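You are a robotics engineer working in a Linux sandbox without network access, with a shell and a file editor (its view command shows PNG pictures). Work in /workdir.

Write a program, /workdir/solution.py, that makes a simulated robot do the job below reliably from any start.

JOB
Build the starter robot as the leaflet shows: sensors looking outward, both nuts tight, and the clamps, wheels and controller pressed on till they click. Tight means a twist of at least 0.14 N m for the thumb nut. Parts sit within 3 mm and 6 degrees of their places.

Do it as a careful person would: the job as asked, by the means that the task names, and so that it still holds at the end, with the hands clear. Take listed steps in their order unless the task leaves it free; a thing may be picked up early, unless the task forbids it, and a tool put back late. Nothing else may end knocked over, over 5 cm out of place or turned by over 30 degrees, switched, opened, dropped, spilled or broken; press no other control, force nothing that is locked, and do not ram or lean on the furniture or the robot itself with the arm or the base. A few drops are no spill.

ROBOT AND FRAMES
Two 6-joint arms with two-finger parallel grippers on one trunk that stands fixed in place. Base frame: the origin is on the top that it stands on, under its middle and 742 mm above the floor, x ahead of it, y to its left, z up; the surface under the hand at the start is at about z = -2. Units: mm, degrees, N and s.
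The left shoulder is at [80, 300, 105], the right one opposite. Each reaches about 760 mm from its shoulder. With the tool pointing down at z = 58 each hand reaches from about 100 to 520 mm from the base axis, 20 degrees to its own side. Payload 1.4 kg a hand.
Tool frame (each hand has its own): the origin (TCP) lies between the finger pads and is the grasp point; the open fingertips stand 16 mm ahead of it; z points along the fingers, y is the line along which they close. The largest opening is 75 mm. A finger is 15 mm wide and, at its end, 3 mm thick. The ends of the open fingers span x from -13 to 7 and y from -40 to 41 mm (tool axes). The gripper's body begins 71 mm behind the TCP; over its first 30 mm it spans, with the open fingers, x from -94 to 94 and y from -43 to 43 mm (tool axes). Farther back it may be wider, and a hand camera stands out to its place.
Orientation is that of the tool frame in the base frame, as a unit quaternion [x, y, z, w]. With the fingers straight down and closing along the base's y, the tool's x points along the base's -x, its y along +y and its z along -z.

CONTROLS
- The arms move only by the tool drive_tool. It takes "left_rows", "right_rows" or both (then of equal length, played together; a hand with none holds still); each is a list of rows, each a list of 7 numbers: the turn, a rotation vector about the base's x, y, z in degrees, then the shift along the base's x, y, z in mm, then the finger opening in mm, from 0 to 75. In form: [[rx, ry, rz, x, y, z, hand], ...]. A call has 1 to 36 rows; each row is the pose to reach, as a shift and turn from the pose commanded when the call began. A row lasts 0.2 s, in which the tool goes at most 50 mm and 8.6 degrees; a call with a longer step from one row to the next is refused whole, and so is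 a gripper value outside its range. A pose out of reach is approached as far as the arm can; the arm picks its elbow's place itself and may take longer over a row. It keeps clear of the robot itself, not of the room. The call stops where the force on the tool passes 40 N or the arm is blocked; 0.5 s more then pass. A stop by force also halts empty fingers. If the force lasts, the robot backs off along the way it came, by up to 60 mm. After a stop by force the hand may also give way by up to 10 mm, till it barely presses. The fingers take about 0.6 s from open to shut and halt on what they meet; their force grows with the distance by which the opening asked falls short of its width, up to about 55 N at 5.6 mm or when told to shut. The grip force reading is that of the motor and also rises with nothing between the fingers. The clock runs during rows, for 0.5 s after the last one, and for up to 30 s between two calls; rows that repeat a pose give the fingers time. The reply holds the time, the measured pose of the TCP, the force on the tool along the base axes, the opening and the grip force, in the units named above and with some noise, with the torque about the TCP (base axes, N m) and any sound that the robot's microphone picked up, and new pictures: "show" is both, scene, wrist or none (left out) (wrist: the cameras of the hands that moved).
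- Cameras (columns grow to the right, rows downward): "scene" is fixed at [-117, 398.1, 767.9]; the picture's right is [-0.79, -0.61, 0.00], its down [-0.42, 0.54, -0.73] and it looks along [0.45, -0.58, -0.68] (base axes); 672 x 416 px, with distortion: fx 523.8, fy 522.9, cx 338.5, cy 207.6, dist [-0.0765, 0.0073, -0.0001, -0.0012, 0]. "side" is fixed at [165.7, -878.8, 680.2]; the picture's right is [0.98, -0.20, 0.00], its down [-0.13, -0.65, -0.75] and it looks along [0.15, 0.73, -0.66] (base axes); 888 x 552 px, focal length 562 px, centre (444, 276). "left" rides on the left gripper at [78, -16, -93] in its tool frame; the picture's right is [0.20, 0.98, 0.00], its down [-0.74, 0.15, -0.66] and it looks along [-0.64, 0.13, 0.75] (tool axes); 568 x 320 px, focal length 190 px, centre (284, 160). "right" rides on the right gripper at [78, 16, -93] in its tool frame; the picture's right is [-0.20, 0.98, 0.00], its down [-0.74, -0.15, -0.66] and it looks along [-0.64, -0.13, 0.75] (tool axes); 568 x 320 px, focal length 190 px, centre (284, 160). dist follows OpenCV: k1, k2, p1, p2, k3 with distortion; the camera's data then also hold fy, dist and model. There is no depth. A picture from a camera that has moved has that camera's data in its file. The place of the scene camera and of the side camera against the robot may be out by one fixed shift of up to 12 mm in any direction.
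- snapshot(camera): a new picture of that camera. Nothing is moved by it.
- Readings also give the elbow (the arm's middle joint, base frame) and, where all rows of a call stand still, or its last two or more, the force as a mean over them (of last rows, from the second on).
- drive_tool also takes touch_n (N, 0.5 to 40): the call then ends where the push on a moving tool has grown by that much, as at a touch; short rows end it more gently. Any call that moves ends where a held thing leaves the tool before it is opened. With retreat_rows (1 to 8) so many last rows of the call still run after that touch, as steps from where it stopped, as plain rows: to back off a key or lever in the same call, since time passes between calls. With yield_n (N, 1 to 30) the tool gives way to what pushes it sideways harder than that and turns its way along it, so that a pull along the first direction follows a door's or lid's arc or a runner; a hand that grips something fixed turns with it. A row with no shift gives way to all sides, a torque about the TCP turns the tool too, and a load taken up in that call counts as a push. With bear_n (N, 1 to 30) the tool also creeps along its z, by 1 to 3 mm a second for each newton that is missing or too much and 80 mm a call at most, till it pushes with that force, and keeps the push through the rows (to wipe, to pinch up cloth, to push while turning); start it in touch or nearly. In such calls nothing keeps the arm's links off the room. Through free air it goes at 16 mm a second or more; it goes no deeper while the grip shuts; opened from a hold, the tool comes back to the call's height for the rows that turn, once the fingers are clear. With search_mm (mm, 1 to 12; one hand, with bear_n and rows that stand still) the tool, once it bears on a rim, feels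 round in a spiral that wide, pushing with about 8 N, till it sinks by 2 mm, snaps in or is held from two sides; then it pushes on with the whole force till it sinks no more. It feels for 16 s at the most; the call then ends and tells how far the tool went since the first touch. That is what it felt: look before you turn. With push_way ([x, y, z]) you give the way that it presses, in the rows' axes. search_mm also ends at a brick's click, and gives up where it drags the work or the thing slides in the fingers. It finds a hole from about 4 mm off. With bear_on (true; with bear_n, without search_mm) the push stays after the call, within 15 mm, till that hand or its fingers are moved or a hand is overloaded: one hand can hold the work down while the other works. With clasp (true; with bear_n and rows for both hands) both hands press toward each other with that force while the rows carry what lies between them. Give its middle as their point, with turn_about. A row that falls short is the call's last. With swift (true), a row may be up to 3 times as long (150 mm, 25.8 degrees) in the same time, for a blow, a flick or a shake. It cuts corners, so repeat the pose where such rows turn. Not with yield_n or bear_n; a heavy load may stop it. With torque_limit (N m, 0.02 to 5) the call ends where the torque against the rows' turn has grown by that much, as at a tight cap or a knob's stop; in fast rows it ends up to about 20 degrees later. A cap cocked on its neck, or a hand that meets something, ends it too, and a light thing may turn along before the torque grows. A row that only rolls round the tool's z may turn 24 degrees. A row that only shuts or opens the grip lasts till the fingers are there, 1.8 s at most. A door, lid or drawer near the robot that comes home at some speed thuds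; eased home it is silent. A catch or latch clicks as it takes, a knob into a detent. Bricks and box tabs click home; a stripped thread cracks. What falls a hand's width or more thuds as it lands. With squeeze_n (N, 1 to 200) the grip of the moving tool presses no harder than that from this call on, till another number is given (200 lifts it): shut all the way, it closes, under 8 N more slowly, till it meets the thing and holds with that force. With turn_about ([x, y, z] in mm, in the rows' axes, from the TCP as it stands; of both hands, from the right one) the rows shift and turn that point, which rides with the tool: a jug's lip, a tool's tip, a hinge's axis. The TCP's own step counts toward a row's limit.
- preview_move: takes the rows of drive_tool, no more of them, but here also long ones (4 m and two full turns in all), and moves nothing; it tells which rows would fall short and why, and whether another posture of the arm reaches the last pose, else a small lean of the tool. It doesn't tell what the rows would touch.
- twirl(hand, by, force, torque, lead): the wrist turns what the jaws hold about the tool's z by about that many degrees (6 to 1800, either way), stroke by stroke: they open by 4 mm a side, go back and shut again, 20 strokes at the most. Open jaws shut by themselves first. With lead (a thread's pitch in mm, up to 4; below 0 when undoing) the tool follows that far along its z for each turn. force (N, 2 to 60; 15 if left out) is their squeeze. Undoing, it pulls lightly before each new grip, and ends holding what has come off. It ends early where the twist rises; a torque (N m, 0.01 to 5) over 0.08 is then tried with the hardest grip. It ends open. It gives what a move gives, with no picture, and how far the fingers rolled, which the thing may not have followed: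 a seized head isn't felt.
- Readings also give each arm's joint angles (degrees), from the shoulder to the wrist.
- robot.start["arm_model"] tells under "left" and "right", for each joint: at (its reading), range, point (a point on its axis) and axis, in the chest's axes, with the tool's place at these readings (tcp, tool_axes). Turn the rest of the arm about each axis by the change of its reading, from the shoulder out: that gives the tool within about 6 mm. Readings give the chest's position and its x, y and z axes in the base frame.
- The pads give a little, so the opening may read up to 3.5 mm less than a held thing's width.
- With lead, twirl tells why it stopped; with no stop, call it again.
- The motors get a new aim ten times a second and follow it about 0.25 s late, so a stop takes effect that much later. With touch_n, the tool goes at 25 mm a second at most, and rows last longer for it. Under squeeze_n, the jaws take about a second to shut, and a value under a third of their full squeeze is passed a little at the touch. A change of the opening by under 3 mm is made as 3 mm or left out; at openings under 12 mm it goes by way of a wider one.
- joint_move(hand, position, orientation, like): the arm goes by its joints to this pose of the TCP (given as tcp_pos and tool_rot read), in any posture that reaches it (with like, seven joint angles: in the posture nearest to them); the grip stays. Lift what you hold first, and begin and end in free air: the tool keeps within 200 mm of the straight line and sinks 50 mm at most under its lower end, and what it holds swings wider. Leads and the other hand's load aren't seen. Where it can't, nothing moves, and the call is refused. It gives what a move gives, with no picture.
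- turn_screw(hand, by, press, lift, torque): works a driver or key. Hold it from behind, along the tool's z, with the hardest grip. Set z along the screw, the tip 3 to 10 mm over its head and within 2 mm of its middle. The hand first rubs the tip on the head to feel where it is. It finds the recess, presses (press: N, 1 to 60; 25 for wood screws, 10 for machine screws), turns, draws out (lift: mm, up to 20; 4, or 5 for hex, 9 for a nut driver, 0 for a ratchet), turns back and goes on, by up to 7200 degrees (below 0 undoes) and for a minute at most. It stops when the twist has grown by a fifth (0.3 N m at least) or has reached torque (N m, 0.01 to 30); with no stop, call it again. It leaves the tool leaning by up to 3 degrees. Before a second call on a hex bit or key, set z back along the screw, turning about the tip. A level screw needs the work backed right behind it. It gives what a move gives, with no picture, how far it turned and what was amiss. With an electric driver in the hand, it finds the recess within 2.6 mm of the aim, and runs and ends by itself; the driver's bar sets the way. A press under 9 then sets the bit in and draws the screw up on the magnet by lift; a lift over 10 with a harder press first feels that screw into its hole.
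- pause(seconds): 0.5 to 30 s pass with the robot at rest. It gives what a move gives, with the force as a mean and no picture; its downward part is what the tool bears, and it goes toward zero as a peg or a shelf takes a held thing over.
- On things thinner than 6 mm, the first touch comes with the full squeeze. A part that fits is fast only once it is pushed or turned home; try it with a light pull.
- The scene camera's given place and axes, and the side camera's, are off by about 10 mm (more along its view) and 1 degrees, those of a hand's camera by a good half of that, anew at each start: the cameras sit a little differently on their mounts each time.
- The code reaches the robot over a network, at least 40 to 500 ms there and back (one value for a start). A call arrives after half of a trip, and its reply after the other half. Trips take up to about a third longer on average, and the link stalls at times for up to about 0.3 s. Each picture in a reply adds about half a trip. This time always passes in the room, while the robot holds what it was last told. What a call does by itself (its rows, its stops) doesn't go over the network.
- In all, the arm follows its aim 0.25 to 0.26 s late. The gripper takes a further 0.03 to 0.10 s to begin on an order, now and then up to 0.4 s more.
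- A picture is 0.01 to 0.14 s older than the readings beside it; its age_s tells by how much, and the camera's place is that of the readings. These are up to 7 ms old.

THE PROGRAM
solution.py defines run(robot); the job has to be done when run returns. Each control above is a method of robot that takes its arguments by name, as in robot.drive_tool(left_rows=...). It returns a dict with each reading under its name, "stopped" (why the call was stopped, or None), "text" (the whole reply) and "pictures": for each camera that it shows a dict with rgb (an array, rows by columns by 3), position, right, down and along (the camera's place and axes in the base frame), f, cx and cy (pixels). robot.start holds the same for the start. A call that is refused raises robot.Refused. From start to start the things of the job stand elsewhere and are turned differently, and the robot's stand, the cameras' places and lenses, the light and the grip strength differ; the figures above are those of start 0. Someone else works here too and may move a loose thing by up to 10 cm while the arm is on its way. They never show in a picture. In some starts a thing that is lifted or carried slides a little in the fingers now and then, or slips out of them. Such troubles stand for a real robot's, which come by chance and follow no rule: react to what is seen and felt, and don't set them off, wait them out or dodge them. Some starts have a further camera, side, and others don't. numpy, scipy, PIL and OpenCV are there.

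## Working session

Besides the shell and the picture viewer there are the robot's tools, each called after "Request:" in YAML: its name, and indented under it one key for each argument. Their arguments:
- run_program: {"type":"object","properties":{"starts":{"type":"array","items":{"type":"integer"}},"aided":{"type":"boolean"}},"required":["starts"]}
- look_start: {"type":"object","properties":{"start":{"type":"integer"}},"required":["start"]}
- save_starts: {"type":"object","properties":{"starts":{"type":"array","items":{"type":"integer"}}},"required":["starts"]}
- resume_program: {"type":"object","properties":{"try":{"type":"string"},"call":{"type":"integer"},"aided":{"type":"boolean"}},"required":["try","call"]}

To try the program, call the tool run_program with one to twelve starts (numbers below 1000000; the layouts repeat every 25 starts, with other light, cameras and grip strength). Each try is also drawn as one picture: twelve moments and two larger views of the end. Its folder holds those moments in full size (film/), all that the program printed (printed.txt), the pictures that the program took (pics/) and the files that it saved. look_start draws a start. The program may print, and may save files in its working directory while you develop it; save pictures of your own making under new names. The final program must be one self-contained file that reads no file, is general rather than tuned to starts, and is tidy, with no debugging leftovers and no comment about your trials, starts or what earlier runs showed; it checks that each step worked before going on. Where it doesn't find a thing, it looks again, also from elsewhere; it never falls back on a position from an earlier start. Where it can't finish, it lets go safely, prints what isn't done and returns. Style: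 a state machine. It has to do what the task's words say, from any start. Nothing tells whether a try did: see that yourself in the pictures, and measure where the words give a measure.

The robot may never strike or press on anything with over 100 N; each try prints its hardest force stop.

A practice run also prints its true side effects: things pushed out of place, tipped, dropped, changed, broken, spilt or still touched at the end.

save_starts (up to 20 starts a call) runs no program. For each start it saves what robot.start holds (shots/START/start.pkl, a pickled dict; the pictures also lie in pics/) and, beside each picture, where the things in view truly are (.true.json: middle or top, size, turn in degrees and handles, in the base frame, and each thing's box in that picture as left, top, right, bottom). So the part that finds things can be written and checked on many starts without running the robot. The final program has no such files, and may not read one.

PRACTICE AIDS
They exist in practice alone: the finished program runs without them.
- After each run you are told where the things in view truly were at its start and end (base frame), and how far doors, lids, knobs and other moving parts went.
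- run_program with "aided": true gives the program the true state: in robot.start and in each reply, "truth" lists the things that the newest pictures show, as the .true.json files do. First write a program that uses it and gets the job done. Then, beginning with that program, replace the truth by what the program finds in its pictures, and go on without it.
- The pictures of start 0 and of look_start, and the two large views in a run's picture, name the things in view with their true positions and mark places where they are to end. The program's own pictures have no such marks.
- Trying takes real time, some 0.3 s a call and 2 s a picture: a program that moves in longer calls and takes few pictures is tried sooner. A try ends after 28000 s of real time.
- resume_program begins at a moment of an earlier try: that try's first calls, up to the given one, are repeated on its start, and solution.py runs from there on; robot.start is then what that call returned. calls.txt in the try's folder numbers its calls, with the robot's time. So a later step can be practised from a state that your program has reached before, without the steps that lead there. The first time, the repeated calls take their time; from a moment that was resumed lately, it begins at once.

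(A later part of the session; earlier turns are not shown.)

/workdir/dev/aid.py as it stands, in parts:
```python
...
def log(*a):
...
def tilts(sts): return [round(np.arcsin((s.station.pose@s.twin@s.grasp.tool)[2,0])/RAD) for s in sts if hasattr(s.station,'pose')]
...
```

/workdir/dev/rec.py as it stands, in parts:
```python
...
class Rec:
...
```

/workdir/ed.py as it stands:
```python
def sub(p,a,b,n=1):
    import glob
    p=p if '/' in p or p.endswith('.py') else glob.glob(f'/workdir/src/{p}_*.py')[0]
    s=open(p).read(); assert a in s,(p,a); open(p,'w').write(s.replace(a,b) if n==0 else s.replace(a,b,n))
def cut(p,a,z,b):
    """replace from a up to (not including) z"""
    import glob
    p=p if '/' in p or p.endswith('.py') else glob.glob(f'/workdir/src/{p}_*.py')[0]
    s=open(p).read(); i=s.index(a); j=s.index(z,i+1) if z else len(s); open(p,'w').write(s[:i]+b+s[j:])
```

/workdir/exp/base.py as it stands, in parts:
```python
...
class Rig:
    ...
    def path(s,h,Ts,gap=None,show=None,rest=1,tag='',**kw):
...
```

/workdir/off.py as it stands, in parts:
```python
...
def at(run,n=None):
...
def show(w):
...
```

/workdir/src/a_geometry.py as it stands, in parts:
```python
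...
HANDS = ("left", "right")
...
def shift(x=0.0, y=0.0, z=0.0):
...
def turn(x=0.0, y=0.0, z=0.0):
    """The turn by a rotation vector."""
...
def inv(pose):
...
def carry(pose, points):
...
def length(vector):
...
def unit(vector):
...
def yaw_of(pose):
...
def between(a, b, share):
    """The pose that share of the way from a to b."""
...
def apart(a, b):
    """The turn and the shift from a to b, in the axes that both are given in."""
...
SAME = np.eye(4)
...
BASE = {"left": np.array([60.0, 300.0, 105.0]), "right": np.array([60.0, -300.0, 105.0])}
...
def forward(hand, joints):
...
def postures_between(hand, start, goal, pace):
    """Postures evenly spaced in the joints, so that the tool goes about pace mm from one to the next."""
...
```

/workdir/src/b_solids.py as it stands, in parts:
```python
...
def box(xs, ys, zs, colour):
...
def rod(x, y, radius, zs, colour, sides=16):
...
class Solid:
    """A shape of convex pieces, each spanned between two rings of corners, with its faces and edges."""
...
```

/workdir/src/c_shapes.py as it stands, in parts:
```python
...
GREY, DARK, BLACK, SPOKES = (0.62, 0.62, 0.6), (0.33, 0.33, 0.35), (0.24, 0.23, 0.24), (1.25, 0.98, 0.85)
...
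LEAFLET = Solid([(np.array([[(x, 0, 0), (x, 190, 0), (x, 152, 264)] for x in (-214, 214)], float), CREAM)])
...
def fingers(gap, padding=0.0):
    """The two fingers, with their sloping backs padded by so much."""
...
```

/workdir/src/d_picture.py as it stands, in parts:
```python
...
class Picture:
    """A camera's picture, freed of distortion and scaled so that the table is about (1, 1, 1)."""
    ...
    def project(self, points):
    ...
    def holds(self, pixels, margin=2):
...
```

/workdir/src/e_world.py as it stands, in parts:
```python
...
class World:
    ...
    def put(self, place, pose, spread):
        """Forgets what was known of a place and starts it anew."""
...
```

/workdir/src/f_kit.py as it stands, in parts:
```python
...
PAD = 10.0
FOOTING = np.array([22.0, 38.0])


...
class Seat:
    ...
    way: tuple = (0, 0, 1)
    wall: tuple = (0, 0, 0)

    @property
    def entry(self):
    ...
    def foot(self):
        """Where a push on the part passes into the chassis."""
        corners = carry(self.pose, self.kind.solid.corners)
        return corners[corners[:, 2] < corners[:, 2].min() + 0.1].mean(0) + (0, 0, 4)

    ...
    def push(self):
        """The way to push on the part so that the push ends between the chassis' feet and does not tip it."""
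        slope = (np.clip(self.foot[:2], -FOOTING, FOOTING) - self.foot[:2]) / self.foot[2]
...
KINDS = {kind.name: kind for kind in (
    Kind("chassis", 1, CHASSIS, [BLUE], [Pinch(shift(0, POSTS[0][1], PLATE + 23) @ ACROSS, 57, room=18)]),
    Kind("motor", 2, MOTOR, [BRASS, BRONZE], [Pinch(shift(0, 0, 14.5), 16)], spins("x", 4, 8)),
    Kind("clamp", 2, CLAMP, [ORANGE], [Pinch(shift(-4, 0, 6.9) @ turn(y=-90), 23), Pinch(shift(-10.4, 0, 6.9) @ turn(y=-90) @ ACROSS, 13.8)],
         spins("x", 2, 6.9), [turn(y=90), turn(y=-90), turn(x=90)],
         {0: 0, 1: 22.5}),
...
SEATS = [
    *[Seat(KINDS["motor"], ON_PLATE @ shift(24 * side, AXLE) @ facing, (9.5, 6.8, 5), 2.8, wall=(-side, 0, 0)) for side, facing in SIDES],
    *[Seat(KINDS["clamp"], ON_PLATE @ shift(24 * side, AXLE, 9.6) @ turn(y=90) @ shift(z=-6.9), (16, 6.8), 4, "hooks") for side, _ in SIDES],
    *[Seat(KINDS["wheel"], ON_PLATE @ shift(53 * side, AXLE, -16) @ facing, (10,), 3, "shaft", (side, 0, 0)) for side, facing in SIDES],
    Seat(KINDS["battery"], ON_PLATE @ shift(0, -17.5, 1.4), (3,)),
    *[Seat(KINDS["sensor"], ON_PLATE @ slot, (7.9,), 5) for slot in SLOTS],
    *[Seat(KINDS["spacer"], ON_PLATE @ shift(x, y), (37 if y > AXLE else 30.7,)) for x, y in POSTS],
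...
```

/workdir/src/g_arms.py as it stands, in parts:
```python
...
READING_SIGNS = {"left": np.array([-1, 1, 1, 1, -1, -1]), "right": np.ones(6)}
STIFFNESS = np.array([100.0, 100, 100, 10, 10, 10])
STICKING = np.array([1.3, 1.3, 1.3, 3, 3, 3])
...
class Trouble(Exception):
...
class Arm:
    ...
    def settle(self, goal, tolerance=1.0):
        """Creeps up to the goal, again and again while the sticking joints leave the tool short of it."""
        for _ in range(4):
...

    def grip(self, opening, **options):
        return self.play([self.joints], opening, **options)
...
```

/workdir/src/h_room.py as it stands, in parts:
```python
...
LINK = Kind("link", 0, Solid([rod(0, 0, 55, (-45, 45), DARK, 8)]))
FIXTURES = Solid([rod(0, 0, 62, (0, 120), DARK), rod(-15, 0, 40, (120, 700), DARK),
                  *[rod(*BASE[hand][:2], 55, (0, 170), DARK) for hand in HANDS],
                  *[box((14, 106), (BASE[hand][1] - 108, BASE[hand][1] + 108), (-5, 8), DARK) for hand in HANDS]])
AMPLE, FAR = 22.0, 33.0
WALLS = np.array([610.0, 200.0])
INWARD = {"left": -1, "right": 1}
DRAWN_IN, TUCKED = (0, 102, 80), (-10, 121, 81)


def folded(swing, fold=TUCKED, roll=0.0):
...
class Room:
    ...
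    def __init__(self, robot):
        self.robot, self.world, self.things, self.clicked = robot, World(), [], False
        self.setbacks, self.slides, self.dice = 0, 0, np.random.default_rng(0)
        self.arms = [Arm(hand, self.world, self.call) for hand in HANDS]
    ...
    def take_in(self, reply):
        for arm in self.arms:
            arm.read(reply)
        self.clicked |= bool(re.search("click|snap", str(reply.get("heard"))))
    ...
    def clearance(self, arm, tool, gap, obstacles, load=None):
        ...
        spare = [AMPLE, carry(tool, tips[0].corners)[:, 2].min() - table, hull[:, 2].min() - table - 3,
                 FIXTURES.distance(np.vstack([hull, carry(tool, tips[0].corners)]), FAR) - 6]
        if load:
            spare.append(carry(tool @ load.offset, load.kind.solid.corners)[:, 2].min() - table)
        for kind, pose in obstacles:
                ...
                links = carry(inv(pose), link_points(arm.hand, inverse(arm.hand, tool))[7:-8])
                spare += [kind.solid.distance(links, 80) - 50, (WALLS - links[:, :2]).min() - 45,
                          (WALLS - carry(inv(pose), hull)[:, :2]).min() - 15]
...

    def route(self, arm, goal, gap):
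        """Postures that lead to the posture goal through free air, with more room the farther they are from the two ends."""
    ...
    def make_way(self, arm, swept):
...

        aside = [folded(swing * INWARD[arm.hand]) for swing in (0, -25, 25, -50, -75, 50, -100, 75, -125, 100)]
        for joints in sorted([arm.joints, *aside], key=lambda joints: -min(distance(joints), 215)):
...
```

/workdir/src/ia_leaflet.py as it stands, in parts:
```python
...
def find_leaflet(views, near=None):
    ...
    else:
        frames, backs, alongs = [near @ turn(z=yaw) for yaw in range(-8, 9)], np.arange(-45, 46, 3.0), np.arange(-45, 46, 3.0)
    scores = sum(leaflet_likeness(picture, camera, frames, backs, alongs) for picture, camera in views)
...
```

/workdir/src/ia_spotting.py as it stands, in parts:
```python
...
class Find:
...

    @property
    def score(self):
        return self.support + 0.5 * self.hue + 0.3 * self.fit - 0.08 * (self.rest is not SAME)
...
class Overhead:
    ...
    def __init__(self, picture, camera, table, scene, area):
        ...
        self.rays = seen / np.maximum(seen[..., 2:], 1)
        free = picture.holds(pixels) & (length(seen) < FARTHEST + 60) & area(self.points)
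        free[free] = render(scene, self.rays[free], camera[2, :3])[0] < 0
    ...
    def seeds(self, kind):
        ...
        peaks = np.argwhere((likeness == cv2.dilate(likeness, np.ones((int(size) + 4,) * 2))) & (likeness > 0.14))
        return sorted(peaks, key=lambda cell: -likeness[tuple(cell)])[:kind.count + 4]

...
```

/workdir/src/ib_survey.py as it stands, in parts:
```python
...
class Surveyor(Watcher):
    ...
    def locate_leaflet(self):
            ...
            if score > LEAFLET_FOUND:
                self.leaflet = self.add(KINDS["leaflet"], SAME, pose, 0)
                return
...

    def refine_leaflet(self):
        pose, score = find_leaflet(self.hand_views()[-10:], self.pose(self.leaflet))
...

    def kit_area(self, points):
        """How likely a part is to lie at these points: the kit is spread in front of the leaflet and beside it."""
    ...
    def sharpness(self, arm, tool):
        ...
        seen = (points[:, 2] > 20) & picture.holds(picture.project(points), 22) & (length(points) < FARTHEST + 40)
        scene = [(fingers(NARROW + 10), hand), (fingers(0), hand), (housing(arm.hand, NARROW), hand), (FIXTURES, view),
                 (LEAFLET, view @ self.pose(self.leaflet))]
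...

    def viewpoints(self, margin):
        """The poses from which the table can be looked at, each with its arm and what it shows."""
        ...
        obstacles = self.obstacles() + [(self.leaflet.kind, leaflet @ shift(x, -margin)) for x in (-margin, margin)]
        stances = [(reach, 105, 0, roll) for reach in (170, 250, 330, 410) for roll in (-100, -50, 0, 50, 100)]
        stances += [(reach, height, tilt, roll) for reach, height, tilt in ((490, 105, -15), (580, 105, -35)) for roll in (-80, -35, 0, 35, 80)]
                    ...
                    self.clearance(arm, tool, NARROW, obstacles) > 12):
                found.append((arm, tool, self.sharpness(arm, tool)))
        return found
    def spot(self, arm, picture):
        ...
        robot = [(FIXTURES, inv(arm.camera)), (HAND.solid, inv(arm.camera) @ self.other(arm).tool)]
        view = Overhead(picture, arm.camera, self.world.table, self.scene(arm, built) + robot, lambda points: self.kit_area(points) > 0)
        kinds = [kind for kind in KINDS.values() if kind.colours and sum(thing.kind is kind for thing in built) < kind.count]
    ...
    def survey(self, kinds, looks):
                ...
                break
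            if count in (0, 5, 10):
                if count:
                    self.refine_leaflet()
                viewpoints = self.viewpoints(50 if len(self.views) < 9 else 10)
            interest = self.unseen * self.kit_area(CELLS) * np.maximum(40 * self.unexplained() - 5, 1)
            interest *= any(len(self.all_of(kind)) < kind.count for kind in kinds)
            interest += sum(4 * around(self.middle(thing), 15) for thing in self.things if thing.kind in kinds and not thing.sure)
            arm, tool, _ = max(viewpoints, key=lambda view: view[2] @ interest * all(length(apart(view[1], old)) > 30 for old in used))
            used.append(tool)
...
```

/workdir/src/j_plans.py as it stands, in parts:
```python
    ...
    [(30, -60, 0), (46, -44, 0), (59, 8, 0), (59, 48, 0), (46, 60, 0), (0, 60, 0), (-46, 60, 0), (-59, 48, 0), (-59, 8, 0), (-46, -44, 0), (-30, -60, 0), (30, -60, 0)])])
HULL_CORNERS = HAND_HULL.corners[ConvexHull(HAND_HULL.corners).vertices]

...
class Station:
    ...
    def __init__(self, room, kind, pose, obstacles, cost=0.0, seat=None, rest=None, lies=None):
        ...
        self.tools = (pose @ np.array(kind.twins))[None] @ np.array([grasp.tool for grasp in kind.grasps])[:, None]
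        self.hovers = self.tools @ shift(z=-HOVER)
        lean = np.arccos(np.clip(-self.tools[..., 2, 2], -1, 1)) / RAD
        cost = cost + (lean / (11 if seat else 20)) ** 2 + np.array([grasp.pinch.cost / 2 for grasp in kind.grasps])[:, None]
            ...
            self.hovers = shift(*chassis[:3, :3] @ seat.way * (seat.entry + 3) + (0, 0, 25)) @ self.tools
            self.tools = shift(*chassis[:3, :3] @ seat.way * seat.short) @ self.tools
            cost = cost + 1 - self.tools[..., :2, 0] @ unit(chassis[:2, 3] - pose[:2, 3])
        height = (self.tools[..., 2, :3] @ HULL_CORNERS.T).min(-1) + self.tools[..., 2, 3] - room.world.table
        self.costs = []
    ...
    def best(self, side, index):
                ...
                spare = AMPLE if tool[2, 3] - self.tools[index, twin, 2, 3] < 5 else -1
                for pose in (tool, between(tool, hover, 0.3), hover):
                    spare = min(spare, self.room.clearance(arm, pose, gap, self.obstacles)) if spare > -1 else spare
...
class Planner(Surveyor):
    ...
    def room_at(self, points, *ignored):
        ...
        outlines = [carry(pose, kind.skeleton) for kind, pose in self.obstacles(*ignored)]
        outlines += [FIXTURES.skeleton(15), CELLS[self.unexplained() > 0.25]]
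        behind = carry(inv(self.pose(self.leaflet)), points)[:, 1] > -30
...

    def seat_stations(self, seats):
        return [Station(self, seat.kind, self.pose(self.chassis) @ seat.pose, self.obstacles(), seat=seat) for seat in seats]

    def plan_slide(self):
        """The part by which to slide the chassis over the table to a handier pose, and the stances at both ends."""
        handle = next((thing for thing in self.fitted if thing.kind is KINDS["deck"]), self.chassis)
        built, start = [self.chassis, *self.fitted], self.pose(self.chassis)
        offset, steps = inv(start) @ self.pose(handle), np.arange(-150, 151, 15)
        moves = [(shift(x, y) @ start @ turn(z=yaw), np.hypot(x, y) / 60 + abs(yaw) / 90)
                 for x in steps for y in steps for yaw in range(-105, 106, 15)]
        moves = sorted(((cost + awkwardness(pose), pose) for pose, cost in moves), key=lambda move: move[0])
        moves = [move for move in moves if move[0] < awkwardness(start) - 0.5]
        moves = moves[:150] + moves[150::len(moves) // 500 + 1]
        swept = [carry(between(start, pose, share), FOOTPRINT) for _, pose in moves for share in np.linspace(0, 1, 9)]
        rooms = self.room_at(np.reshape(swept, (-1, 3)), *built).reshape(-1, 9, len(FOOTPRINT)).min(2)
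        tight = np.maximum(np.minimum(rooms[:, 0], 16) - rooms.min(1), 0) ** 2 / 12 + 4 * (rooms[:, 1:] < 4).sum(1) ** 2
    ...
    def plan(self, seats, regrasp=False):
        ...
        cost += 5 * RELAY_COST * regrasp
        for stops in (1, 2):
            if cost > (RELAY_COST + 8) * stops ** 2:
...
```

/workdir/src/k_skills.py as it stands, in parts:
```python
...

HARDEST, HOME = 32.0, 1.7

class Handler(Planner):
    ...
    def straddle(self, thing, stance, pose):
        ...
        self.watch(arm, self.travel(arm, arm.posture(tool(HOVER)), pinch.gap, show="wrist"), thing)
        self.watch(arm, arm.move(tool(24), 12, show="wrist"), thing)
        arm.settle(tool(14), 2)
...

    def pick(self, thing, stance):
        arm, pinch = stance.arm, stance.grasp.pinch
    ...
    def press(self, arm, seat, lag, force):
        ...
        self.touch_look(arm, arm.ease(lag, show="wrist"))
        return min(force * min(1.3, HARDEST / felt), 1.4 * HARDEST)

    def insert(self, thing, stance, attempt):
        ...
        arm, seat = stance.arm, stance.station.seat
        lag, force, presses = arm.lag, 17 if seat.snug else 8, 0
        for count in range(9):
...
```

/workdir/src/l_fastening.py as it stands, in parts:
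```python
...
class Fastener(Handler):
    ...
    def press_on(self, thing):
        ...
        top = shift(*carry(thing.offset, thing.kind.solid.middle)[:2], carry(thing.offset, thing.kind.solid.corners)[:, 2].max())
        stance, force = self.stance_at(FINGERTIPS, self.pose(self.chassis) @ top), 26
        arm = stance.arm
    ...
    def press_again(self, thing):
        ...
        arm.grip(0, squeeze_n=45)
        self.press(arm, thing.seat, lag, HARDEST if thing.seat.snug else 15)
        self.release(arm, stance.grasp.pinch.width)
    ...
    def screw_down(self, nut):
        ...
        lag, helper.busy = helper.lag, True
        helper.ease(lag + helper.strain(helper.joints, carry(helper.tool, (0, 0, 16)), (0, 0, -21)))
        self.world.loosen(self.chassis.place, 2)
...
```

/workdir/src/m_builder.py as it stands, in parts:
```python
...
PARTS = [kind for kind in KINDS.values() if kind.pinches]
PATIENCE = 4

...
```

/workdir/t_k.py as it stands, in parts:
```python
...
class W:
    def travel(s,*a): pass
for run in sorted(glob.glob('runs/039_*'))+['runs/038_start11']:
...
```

View /tmp/m.png

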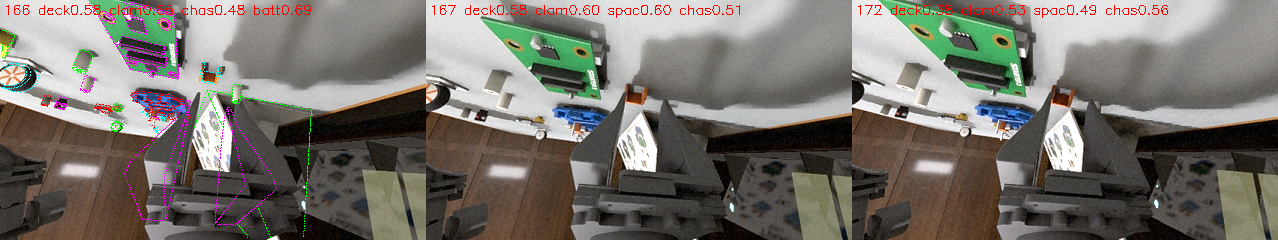

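```bash
cd /workdir && cp -r src /tmp/src_039 && cat > /tmp/e.py <<'E'
import sys; sys.path.insert(0,'/workdir')
from ed import *
IB='src/ib_survey.py'; IA='src/ia_spotting.py'
# stiffness, push
sub('g','[100.0, 100, 100, 10, 10, 10]','[80.0, 80, 80, 10, 10, 10]')
sub('f','FOOTING = np.array([22.0, 38.0])\n','')
sub('f','    wall: tuple = (0, 0, 0)\n','    wall: tuple = (0, 0, 0)\n    slant: float = 0.0\n')
cut('f','        """The way to push on the part so that','    @property\n    def short','''        """The way to push on the part: at the chassis' edge it slants inward, so as not to tip it."""
        return np.r_[-self.slant * unit(self.foot[:2]), -1]

''')
sub('f','ON_PLATE @ slot, (7.9,), 5)','ON_PLATE @ slot, (7.9,), 5, slant=0.2)')
cut('f','        corners = carry(self.pose, self.kind.solid.corners)\n        return corners[','    @property\n    def push','''        return np.r_[np.median(carry(self.pose, self.kind.skeleton), 0)[:2], carry(self.pose, self.kind.solid.corners)[:, 2].min() + 4]

''')
sub('k','1.4 * HARDEST','1.15 * HARDEST'); sub('k','17 if seat.snug else 8','15 if seat.snug else 6')
sub('l','@ top), 26','@ top), 24'); sub('l','(0, 0, -21)','(0, 0, -18)'); sub('l','HARDEST if thing.seat.snug else 15','0.9 * HARDEST if thing.seat.snug else 12')
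# fixtures
cut('h','FIXTURES = Solid(','AMPLE, FAR','''FIXTURES = Solid([rod(0, 0, 54, (-9, 52), DARK), rod(0, 0, 43, (52, 108), DARK), rod(-5, 0, 28, (108, 700), DARK),
                  *[rod(*BASE[hand][:2], radius, heights, DARK) for hand in HANDS for radius, heights in ((42, (0, 60)), (55, (60, 170)))]])
FOOTED = Solid(FIXTURES.pieces + [box((14, 106), (BASE[hand][1] - 108, BASE[hand][1] + 108), (-5, 4), DARK) for hand in HANDS])
''')
sub(IB,'(FIXTURES, ','(FOOTED, ',0); sub('j','FIXTURES.skeleton','FOOTED.skeleton')
# routes
sub('h','DRAWN_IN, TUCKED = (0, 102, 80), (-10, 121, 81)\n','DRAWN_IN, TUCKED = (0, 102, 80), (-10, 121, 81)\nSCATTER = np.array([18, 15, 15, 12, 8, 30])\n')
sub('h','self.setbacks, self.slides, self.dice = 0, 0, np','self.setbacks, self.slides, self.leeway, self.dice = 0, 0, 0, np')
sub('h','''        for arm in self.arms:
            if arm.busy and arm not in ignored:''','''        obstacles += [(kind, pose @ shift(x, -self.leeway)) for kind, pose in obstacles
                      for x in (-self.leeway, self.leeway) if x and kind.name == "leaflet"]
        for arm in self.arms:
            if arm.busy and arm not in ignored:''')
cut('h','                spare += [kind.solid.distance(links, 80) - 50','            if load:\n                spare.append(gap','''                wall = min((WALLS - links[:, :2]).min() - 45, (WALLS - carry(inv(pose), hull)[:, :2]).min() - 15)
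                spare += [kind.solid.distance(links, 80) - 50, max(wall, wall / 3)]
''')
cut('h','    def route(self','    def travel(','''    def detours(self, arm, start, goal):
        """Ever more roundabout lists of postures to pass between two others."""
        yield []
        for drawn_in in ([], *([folded(joints[0], fold, joints[5]) for joints in (start, goal)] for fold in (DRAWN_IN, TUCKED))):
            for height in (85, 110, 140):
                yield [self.raised(arm, start, height), *drawn_in, self.raised(arm, goal, height)]
        for _ in range(200):
            yield [self.raised(arm, joints + (folded(joints[0]) - joints) * self.dice.random() + self.dice.normal(0, SCATTER), 100)
                   for joints in (start, goal)]

    def route(self, arm, goal, gap):
        """Postures that lead to the posture goal through free air, with more room the farther they are from the two ends."""
        start, obstacles, ways = arm.joints, self.obstacles(arm), []

        def spare(joints):
            return self.clearance(arm, self.world.tool(arm.hand, joints), gap, obstacles, arm.held)

        ends = np.array([forward(arm.hand, joints)[:3, 3] for joints in (start, goal)])
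        least = np.array([spare(start), spare(goal)]) - 1
        floor = min(8, *least) - self.setbacks
        for detour in self.detours(arm, start, goal):
            legs = [postures_between(arm.hand, a, b, 11) for a, b in itertools.pairwise([start, *detour, goal])]
            postures = np.vstack(legs)
            spares = list(itertools.takewhile(lambda room: room >= floor, map(spare, postures)))
            if len(spares) == len(postures):
                away = np.array([length(ends - forward(arm.hand, joints)[:3, 3]) for joints in postures])
                wished = np.minimum(least + away / 2, np.maximum(least, 0) + away / 5).min(1).clip(max=18)
                shares = np.split(spares, np.cumsum([len(leg) for leg in legs]))
                ways.append(((wished - spares).max(), [joints for leg in zip(legs, shares) for joints in paced(*leg)]))
                ways.sort(key=lambda way: way[0])
                if ways[0][0] < len(ways):
                    break
        if not ways:
            raise Trouble(f"the {arm.hand} arm has no free way")
        return ways[0][1] + [goal]

''')
sub('h','''        aside = [folded(swing * INWARD[arm.hand]) for swing in (0, -25, 25, -50, -75, 50, -100, 75, -125, 100)]''',
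'''        aside = [folded(swing * INWARD[arm.hand], fold) for fold in (TUCKED, DRAWN_IN) for swing in sorted(range(-120, 106, 15), key=abs)]''')
# leaflet
sub('src/ia_leaflet.py','for yaw in range(-8, 9)], np.arange(-45, 46, 3.0), np.arange(-45, 46, 3.0)','for yaw in range(-10, 11)], np.arange(-60, 61, 4.0), np.arange(-60, 61, 4.0)')
cut(IB,'    def refine_leaflet','    def kit_area','''    def leaflet_shown(self, picture, camera):
        """How much of the leaflet's print a hand's camera has before it, above the fingers."""
        view = inv(camera) @ self.pose(self.leaflet) @ turn(x=60)
        points = carry(view, np.mgrid[-200:201:40, 20:300:40, 0:1].reshape(3, -1).T)
        shown = (points[:, 2] > 20) & picture.holds(picture.project(points)) & (points[:, 1] < np.abs(points[:, 0]))
        return shown @ np.clip(-unit(points) @ view[:3, 2], 0, 0.5)

    def refine_leaflet(self, leeway):
        """Fits the leaflet to the best views of it; from then on the arms give it this leeway."""
        views = sorted(self.hand_views(), key=lambda view: -self.leaflet_shown(*view))
        pose, score = find_leaflet(views[:7], self.pose(self.leaflet))
        if score > LEAFLET_FOUND:
            self.world.put(self.leaflet.place, pose, 0)
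            self.leeway = min(self.leeway, leeway)
        log("leaflet", pose[:2, 3], round(yaw_of(pose)), round(score))

''')
sub(IB,'''                self.leaflet = self.add(KINDS["leaflet"], SAME, pose, 0)''','''                self.leaflet, self.leeway = self.add(KINDS["leaflet"], SAME, pose, 0), 45''')
cut(IB,'    def viewpoints(self, margin)','        stances = [(reach','''    def viewpoints(self):
        """The poses from which the table can be looked at, each with its arm and what it shows of the table and of the leaflet."""
        found, obstacles = [], self.obstacles()
''')
sub(IB,'found.append((arm, tool, self.sharpness(arm, tool)))','found.append((arm, tool, np.r_[self.sharpness(arm, tool), self.leaflet_shown(self.views[0][2], tool @ arm.mount)]))')
cut(IB,'            if count in (0, 5, 10):','            interest = self.unseen','''            if self.leeway and count in (3, 6, 10):
                self.refine_leaflet(60 / count)
            if count in (0, 3, 6, 10):
                viewpoints = self.viewpoints()
''')
sub(IB,'''            arm, tool, _ = max(viewpoints''','''            interest = np.r_[interest, 3 * (self.leeway > 30)]
            arm, tool, _ = max(viewpoints''')
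sub('m','self.refine_leaflet()','self.refine_leaflet(0)'); sub('m','PATIENCE = 4','PATIENCE = 6')
sub(IB,'lambda points: self.kit_area(points) > 0)','self.kit_area)')
sub(IA,'''        free = picture.holds(pixels) & (length(seen) < FARTHEST + 60) & area(self.points)''','''        self.area = area(self.points)
        free = picture.holds(pixels) & (length(seen) < FARTHEST + 60) & (self.area > 0.1)''')
sub(IA,'key=lambda cell: -likeness[tuple(cell)])','key=lambda cell: -likeness[tuple(cell)] * self.area[tuple(cell)] ** 2)')
# straddle
cut('k','        self.watch(arm, arm.move(tool(24), 12','    def pick(','''        self.watch(arm, arm.move(tool(30), 12, show="wrist"), thing)
        arm.settle(tool(22), 2.5)
        self.watch(arm, arm.move(tool(11), 5, show="wrist"), thing)
        if not arm.settle(tool(CREEP)) < 6:
            raise Trouble(f"something keeps the fingers from the {thing.kind.name}")

''')
sub('k','HARDEST, HOME = 32.0, 1.7','HARDEST, HOME, CREEP = 32.0, 1.7, 1.0')
cut('g','        """Creeps up to the goal','    def grip(','''        """Creeps up to the goal, again and again while the sticking joints leave the tool short of it; gives the miss."""
        for count in range(5):
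            miss = length(apart(self.tool, goal)[3:])
            if miss < tolerance or count == 4 or length(self.force) > 12:
                return miss
            self.move(goal, 3)

''')
sub('j','for stops in (1, 2):','for stops in (1, 2, 3):')
E
python3 /tmp/e.py; grep -n "def unit" -A3 src/a_geometry.py; cat > t_l2.py <<'E'
from t_sv import *
import t_sv,time
d,L=newlog('039_start2'); t_sv.REC=Rec(Fake(full(d,L,0))); w=Builder(t_sv.REC); w.locate_leaflet(); pose=w.pose(w.leaflet)
a=w.arms[0]; a.read(L[11][2]); goal=a.joints; a.read(L[9][2]); t=time.time()
for q in w.route(a,goal,75)[:40:3]:
    T=forward('left',q); w.leeway=0; print(T[:3,3].round(),round(w.clearance(a,T,14,w.obstacles()),1), round(LEAFLET.distance(carry(inv(pose)@T,HAND_POINTS),200)))
print(time.time()-t); print([s.foot for s in SEATS])
E
python3 t_l2.py | sed 's/array//g'
```

```text
57:def unit(vector):
58-    return np.asarray(vector, float) / np.maximum(length(vector), 1e-9)[..., None]
59-
60-
[401. 299. 118.] -35.2 -24
[404. 295. 130.] -36.3 -25
[407. 292. 141.] -31.1 -20
[410. 289. 153.] -26.4 -15
[412. 285. 165.] -28.5 -11
[414. 282. 177.] -36.4 -5
[416. 278. 189.] -28.9 -4
[417. 274. 202.] -27.0 -1
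[419. 271. 216.] -24.8 0
[420. 261. 228.] -17.0 5
[420. 238. 237.] -19.4 10
[419. 215. 247.] -9.4 13
[415. 192. 258.] 13.3 16
[410. 170. 269.] 14.0 21
8.10681962966919
[([27.4, 27.5, 16.2]), ([-27.4,  27.5,  16.2]), ([24. , 27.5, 16.4]), ([-24. ,  27.5,  16.4]), ([53. , 27.5,  4.2]), ([-53. ,  27.5,   4.2]), ([  0. , -17.5,  17.6]), ([  0. , -54.4,  16.2]), ([ 33.3, -43.7,  16.2]), ([-33.3, -43.7,  16.2]), ([26.1,  6.5, 16.2]), ([-26.1,   6.5,  16.2]), ([33. , 48.5, 16.2]), ([-33. ,  48.5,  16.2]), ([ 0. , 25.5, 40.2]), ([33. , 48.5, 42.2]), ([-33. ,  48.5,  42.2]), ([ 0. , 28.9, 42.8])]
```

```bash
cd /workdir && cat > t_l3.py <<'E'
from t_sv import *
import t_sv,time
out={}
for s in range(50):
    r=pickle.load(open(f'shots/{s}/start.pkl','rb')); t_sv.REC=Rec(Fake(r)); w=Builder(t_sv.REC)
    fixed = [(Picture(x), stated_camera(x)) for c, x in r["pictures"].items() if c not in HANDS]
    P,sc=find_leaflet(fixed+w.hand_views()); out[s]=(P,sc,len(fixed))
    w.leaflet=w.add(KINDS['leaflet'],SAME,P,0); txt=''
    for a in w.arms:
        w.leeway=45; c=w.clearance(a,a.tool,75,w.obstacles()); w.leeway=0; c0=w.clearance(a,a.tool,75,w.obstacles())
        if c<8: txt+=f' {a.hand} {c:.0f} {c0:.0f} {carry(inv(P),a.tool[:3,3])[:2].round()} base {carry(inv(P),BASE[a.hand])[:2].round()}'
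    if txt or sc<150: print(s,len(fixed),round(sc),txt)
pickle.dump(out,open('leaf50.pkl','wb'))
E
python3 t_l3.py | sed 's/  */ /g;s/\. / /g'
```

```text
1 2 475 left -69 -54 [-298 247.] base [-552 23.]
2 2 258 left -45 -41 [-208 184.] base [-490 -6.]
3 2 313 right -37 -37 [279 120.] base [486 -12.]
4 2 497 right -24 -9 [331 109.] base [618 -72.]
5 2 218 left 3 22 [-484 9.] base [-511 -327.] right -19 20 [108 -33.] base [ 87 -369.]
6 2 122 left -33 5 [-226 -21.] base [-277 -355.]
7 2 443 left -35 -35 [-210 152.] base [-455 146.]
8 2 358 left 5 22 [-157 -68.] base [-113 -402.] right -1 22 [431 15.] base [ 481 -319.]
9 2 275 right -35 4 [160 6.] base [491 74.]
10 2 500 left -34 -5 [-327 63.] base [-521 -87.]
12 2 211 left -46 -25 [-179 16.] base [-229 -319.]
13 2 409 right -38 -24 [314 83.] base [522 -48.]
14 2 256 left -51 -18 [-277 57.] base [-492 -61.]
15 2 387 left -49 -14 [-288 63.] base [-509 -39.]
17 2 173 right -27 8 [283 103.] base [468 -61.]
20 2 425 right -33 -2 [326 66.] base [ 498 -108.]
21 2 423 right -43 -3 [301 43.] base [ 474 -132.]
24 2 298 right 3 22 [ 95 -37.] base [413 76.]
26 2 458 left -69 -54 [-299 247.] base [-552 23.]
27 2 439 left -44 -44 [-230 169.] base [-497 -39.]
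28 2 487 right -39 -4 [325 57.] base [540 -61.]
29 2 480 right -32 -19 [319 97.] base [606 -84.]
30 2 157 right -9 22 [132 -45.] base [ 111 -381.]
31 2 158 left 2 22 [-231 -62.] base [-259 -399.]
32 2 296 right 7 22 [305 -62.] base [ 331 -399.]
34 2 180 left -17 17 [-148 -38.] base [-175 -375.]
35 2 345 left -41 -24 [-263 51.] base [-485 -51.]
36 2 154 left -13 15 [-167 -47.] base [-217 -379.]
37 2 630 left -46 -35 [-231 181.] base [-497 -27.]
38 2 357 right -29 12 [350 35.] base [558 -96.]
39 2 339 right -36 -16 [255 129.] base [426 -48.]
40 2 392 left -49 -31 [-252 63.] base [-473 -39.]
41 2 127 
42 2 713 right -21 8 [295 103.] base [480 -61.]
45 2 424 right -39 -14 [314 66.] base [ 486 -108.]
46 2 507 right -41 -13 [313 55.] base [ 486 -120.]
48 2 408 right -41 -3 [314 56.] base [528 -61.]
49 2 299 right -1 22 [ 96 -33.] base [422 58.]
```

```bash
cd /workdir && cat > /tmp/e.py <<'E'
import sys; sys.path.insert(0,'/workdir')
from ed import *
IB='src/ib_survey.py'; IA='src/ia_spotting.py'
sub(IB,'    def leaflet_shown(','''    def leave_leaflet(self, arm):
        """Takes a hand that starts near the leaflet straight away from its side or its face, and draws the arm in."""
        def spare(joints):
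            return self.clearance(arm, self.world.tool(arm.hand, joints), arm.gap, self.obstacles())

        if spare(arm.joints) < 10:
            leaflet = self.pose(self.leaflet)
            along, back, _ = carry(inv(leaflet), arm.tool[:3, 3])
            away = leaflet[:3, :3] @ ((55 * np.sign(along), -8, 0) if back > 20 else (0, -50, 0))
            arm.move(shift(*away) @ arm.tool, 12, opening=NARROW)
            goal = max((folded(arm.joints[0], fold) for fold in (DRAWN_IN, TUCKED)), key=spare)
            self.follow(arm, postures_between(arm.hand, arm.joints, goal, 25))

    def leaflet_shown(''')
# seats: load corridor, tool at the start of the way in
sub('j','''                for pose in (tool, between(tool, hover, 0.3), hover):''','''                for pose in (tool, between(tool, hover, 0.3), hover, self.way_in @ tool):''')
sub('j','''        self.hovers = self.tools @ shift(z=-HOVER)
''','''        self.hovers, self.way_in = self.tools @ shift(z=-HOVER), shift(z=12)
''')
sub('j','''            self.tools = shift(*chassis[:3, :3] @ seat.way * seat.short) @ self.tools
''','''            self.tools = shift(*chassis[:3, :3] @ seat.way * seat.short) @ self.tools
            self.way_in = shift(*chassis[:3, :3] @ seat.way * (seat.entry + 7 - seat.short))
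''')
cut('j','    def seat_stations(','    def plan_slide','''    def seat_stations(self, seats):
        """The stations of those seats to which nothing on the table bars the way."""
        chassis, others = self.pose(self.chassis), self.obstacles(self.chassis, *self.fitted)

        def free(seat):
            poses = [chassis @ shift(*np.multiply(seat.way, height)) @ seat.pose for height in (2, seat.entry, seat.entry + 9)]
            return all(gap_between((seat.kind.solid, seat.kind.skeleton), (kind.solid, kind.skeleton), inv(pose) @ other) > 4
                       for pose in poses for kind, other in others)

        return [Station(self, seat.kind, chassis @ seat.pose, self.obstacles(), seat=seat) for seat in seats if free(seat)]

''')
cut('j','        moves = [(shift(x, y) @ start','        swept = [','''        moves = [(shift(x, y) @ start @ turn(z=yaw), np.hypot(x, y) / 60 + abs(yaw) / 90)
                 for x in steps for y in steps for yaw in range(-105, 106, 15) if np.hypot(x, y) + abs(yaw) >= 30]
        rooms = self.room_at(np.vstack([carry(pose, ELBOW_ROOM) for pose, _ in moves]), *built).reshape(len(moves), -1).min(1)
        costs = [cost + awkwardness(pose) + max(25 - room, 0) ** 2 / 30 for (pose, cost), room in zip(moves, rooms)]
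        moves = [(costs[index], moves[index][0]) for index in np.argsort(costs)]
        moves = moves[:200] + moves[200:3000:6]
''')
sub('j','HULL_CORNERS =','ELBOW_ROOM = np.vstack([FOOTPRINT[::5], [(x, y, 0) for x in (-80, 80) for y in (5, 28, 50)]])\nHULL_CORNERS =')
E
python3 /tmp/e.py; cat > t_a.py <<'E'
from off import *
import time,tl
tl.log=lambda *a:print(*a); tl.tilts=tilts
w,L=at('039_start19',436); t=time.time()
try: w.plan(w.open_seats())
except Trouble as e: print(e)
w.plan_slide(); print(time.time()-t)
w,L=at('039_start12'); w.plan(w.open_seats()); w.things.remove(w.plan(w.open_seats())[0])
try: w.plan(w.open_seats())
except Trouble as e: print(e)
w,L=at('039_start15'); show(w); w.plan(w.open_seats());print(time.time()-t)
E
python3 t_a.py
```

```text
plan wheel 13 left [323.7 208.5] [289.3  11.8] [-23, -22]
slide left [  0.   0.   0. -75.  15.   0.] 0 0 2
2.8440306186676025
plan motor 0 left [84.1 65.4] [332.9  70.9] [0, 0]
plan motor 0 left [84.1 65.4] [332.9  70.9] [0, 0]
no motor can be brought to its place
leaflet [551, 90] -41; deck [212, 138] -37?; spacer [251, -275] 5; spacer [200, 41] -5; controller [332, -177] 135; spacer [320, 193] 0; spacer [235, -29] -5; wheel [179, -88] 146; nut [332, -117] -3; sensor [267, -232] -162; chassis [345, 28] -117; nut [424, -46] 10; battery [147, -32] 95; sensor [642, -203] 27; sensor [531, -99] -172; strip [585, -260] 139; wheel [459, -328] -25; clamp [295, 163] 78*Traceback (most recent call last):
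  File "/workdir/t_a.py", line 11, in <module>
    w,L=at('039_start15'); show(w); w.plan(w.open_seats());print(time.time()-t)
                                    ~~~~~~^^^^^^^^^^^^^^^^
  File "/workdir/src/j_plans.py", line 233, in plan
    raise Trouble(f"no {kind.name} can be brought to its place")
tl.Trouble: no clamp can be brought to its place
```

```bash
cd /workdir && python3 - <<'E'
import sys; sys.path.insert(0,'/workdir')
from ed import *
sub('h','carry(tool, tips[0].corners)]), FAR) - 6]','carry(tool, tips[0].corners)]), FAR) - 6 + 3 * self.setbacks]')
E
cat >> off.py <<'E'
import tl,time
tl.log=lambda *a:print(*a); tl.tilts=tilts
def why(w,arm,T,gap=14,obs=None,load=None):
    b=w.clearance(arm,T,gap,[],load); return round(float(b),1),[(ob[0].name,round(float(v),1)) for ob in (w.obstacles() if obs is None else obs) if (v:=w.clearance(arm,T,gap,[ob],load))<min(b,3)]
def whys(w,s,k=6):
    for side in (0,1):
      c=s.costs[side]
      for j in np.argsort(c.ravel())[:k]:
        i,tw=np.unravel_index(j,c.shape); p=s.kind.grasps[i].pinch; tool=w.over_floor(s.tools[i,tw],p)
        if np.isfinite(c[i,tw]): print(side,round(c[i,tw],1),p.width,tool[:3,2],round(tool[2,3]-s.tools[i,tw,2,3],1),[why(w,w.arms[side],T,p.width+3 if s.seat else p.gap,s.obstacles) for T in (tool,s.hovers[i,tw])])
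E
cat > t_a.py <<'E'
from off import *
w,L=at('039_start12'); w.things.remove(w.plan(w.open_seats())[0])
for w.setbacks in range(6):
  try: w.plan(w.open_seats()); print(w.setbacks); break
  except Trouble as e: print(e)
w,L=at('039_start15'); th=w.all_of(KINDS['clamp'])[-1]; print(w.pose(th)); s=Station(w,th.kind,w.pose(th),w.obstacles(th)); 
for side in (0,1): print([(th.kind.grasps[i].pinch.width,tilts([b])[0]) for i in range(len(th.kind.grasps)) if (b:=s.best(side,i))])
R=w.relays(th.kind); print(len(R),[p.pose[:2,3] for p,t in R[::28]])
for k in (1,2,3,4): print(first_carry([s],w.seat_stations(w.open_seats()),R,k)[0])
E
python3 t_a.py | sed 's/array//g'
```

```text
plan motor 0 left [84.1 65.4] [332.9  70.9] [0, 0]
no motor can be brought to its place
plan motor 48 left [ 98.  187.3] [360. 500.] [22, 22]
1
[[  0.2  -0.    1.  288.7]
 [  1.    0.   -0.2 164.7]
 [  0.    1.    0.    1.6]
 [  0.    0.    0.    1. ]]
[(13.8, -11), (13.8, 0), (13.8, 11), (13.8, 22), (13.8, -11), (13.8, 0), (13.8, 11), (13.8, 22)]
[(13.8, -34), (13.8, -34)]
168 [([110.,  75.]), ([  85., -100.]), ([ 260., -100.]), ([ 435., -150.]), ([ 435., -225.]), ([-90., 100.])]
inf
inf
inf
inf
```

```bash
cd /workdir && cat dev/rec.py; sed -n '/def new_place/,$p' src/e_world.py; cat exp/b3.py; head -20 src/a_geometry.py
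```

```text
import pickle, time, traceback
class Rec:
    def __init__(s, robot):
        s.r=robot; s.start=robot.start
        for h in ('left','right'):
            if h not in s.start['pictures']: s.start['pictures'][h]=robot.snapshot(camera=h)['pictures'][h]
        s.Refused=robot.Refused; s.log=[]; s.keep('start',{},robot.start)
    def keep(s,name,args,r):
        d={k:v for k,v in r.items() if k!='pictures'}
        d['pictures']={c:{k:v for k,v in p.items() if k!='rgb'} for c,p in r.get('pictures',{}).items()}
        s.log.append((name,args,d))
    def __getattr__(s,name):
        def f(**a):
            try: r=getattr(s.r,name)(**a)
            except s.Refused as e:
                s.log.append((name,a,{'refused':str(e)})); raise
            s.keep(name,a,r); return r
        return f
def run(robot):
    global REC
    REC=Rec(robot)
    try: main(REC)
    except Exception as e: print("CRASH",repr(e)[:150],[(f.name,f.lineno) for f in traceback.extract_tb(e.__traceback__)][-5:])
    finally: pickle.dump(REC.log,open('log.pkl','wb'))
    def new_place(self):
        self.state, self.cov = np.pad(self.state, (0, 3)), np.pad(self.cov, (0, 3))
        return np.arange(len(self.state) - 3, len(self.state))

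    def put(self, place, pose, spread):
        """Forgets what was known of a place and starts it anew."""
        self.state[place] = pose[0, 3], pose[1, 3], yaw_of(pose)
        self.cov[place], self.cov[:, place] = 0, 0
        self.loosen(place, spread)

    def loosen(self, place, spread):
        self.cov[place, place] += np.square(spread)

    def pose(self, place):
        x, y, yaw = self.state[place]
        return shift(x, y, self.table) @ turn(z=yaw)

    def travel(self, hand, degrees):
        """The part of an arm's error that depends on its posture fades as its joints move."""
        drift, kept = FIRST[hand] + DRIFT, 0.97 * np.exp(-degrees / 60)
        self.state[drift] *= kept
        self.cov[drift] *= kept
        self.cov[:, drift] *= kept
        self.cov[drift, drift] += (1 - kept ** 2) * ARM_SPREAD[DRIFT] ** 2

    def errors(self, hand, joints):
        """The errors of the joints, of the arm's stand and of the tool's seat at these readings."""
        state = self.state[FIRST[hand]:]
        torques = gravity_torques(joint_frames(hand, joints)) - USUAL_TORQUES
        return (state[OFFSETS] + (USUAL_SAG + state[SAG]) * torques,
                shift(*BASE[hand]) @ to_pose(state[STAND]) @ shift(*-BASE[hand]), to_pose(state[SEATING] + state[DRIFT]))

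    def tool(self, hand, joints):
        off, stand, seat = self.errors(hand, joints)
        return stand @ forward(hand, joints + off) @ seat

    def joints(self, hand, pose):
        """What the joints read with the tool truly at pose."""
        off, stand, seat = self.errors(hand, inverse(hand, pose))
        return inverse(hand, inv(stand) @ pose @ inv(seat)) - off

    def slopes(self, hand, joints, place, pose):
        """How the state steps a thing at pose, which rides on place, against the tool."""
        slopes, first = np.zeros((6, len(self.state))), FIRST[hand]
        frames = joint_frames(hand, joints + self.errors(hand, joints)[0])
        axes = -np.array([restep(inv(frame) @ pose)[:, axis] for frame, axis in zip(frames, AXES)]).T
        slopes[:, first + OFFSETS], slopes[:, first + SAG] = axes, axes * (gravity_torques(frames) - USUAL_TORQUES)
        slopes[:, first + STAND] = -restep(shift(*-BASE[hand]) @ pose)
        slopes[:, first + SEATING] = slopes[:, first + DRIFT] = -restep(inv(frames[-1]) @ pose)
        slopes[:, np.r_[place, TABLE]] = restep(inv(shift(*self.pose(place)[:3, 3])) @ pose)[:, [3, 4, 2, 5]]
        return slopes

    def learn(self, slopes, weight, pull):
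        """Takes in normal equations for a step that follows the state by slopes."""
        cross = self.cov @ slopes.T
        gain = cross @ np.linalg.inv(np.eye(len(pull)) + weight @ slopes @ cross)
        self.state = self.state + gain @ pull
        self.cov = self.cov - gain @ weight @ cross.T
        self.cov = (self.cov + self.cov.T) / 2


SEATS[:]=[s for s in SEATS if s.kind.name not in ('motor','clamp','wheel')]
import collections
import contextlib
import functools
import itertools
import re
from dataclasses import dataclass, field, replace

import cv2
import numpy as np
from scipy import ndimage
from scipy.spatial import ConvexHull, KDTree
from scipy.spatial.transform import Rotation

# ------------------------------------------------------------------ poses (4 x 4, mm and degrees)

HANDS = ("left", "right")
RAD = np.pi / 180


def shift(x=0.0, y=0.0, z=0.0):
```

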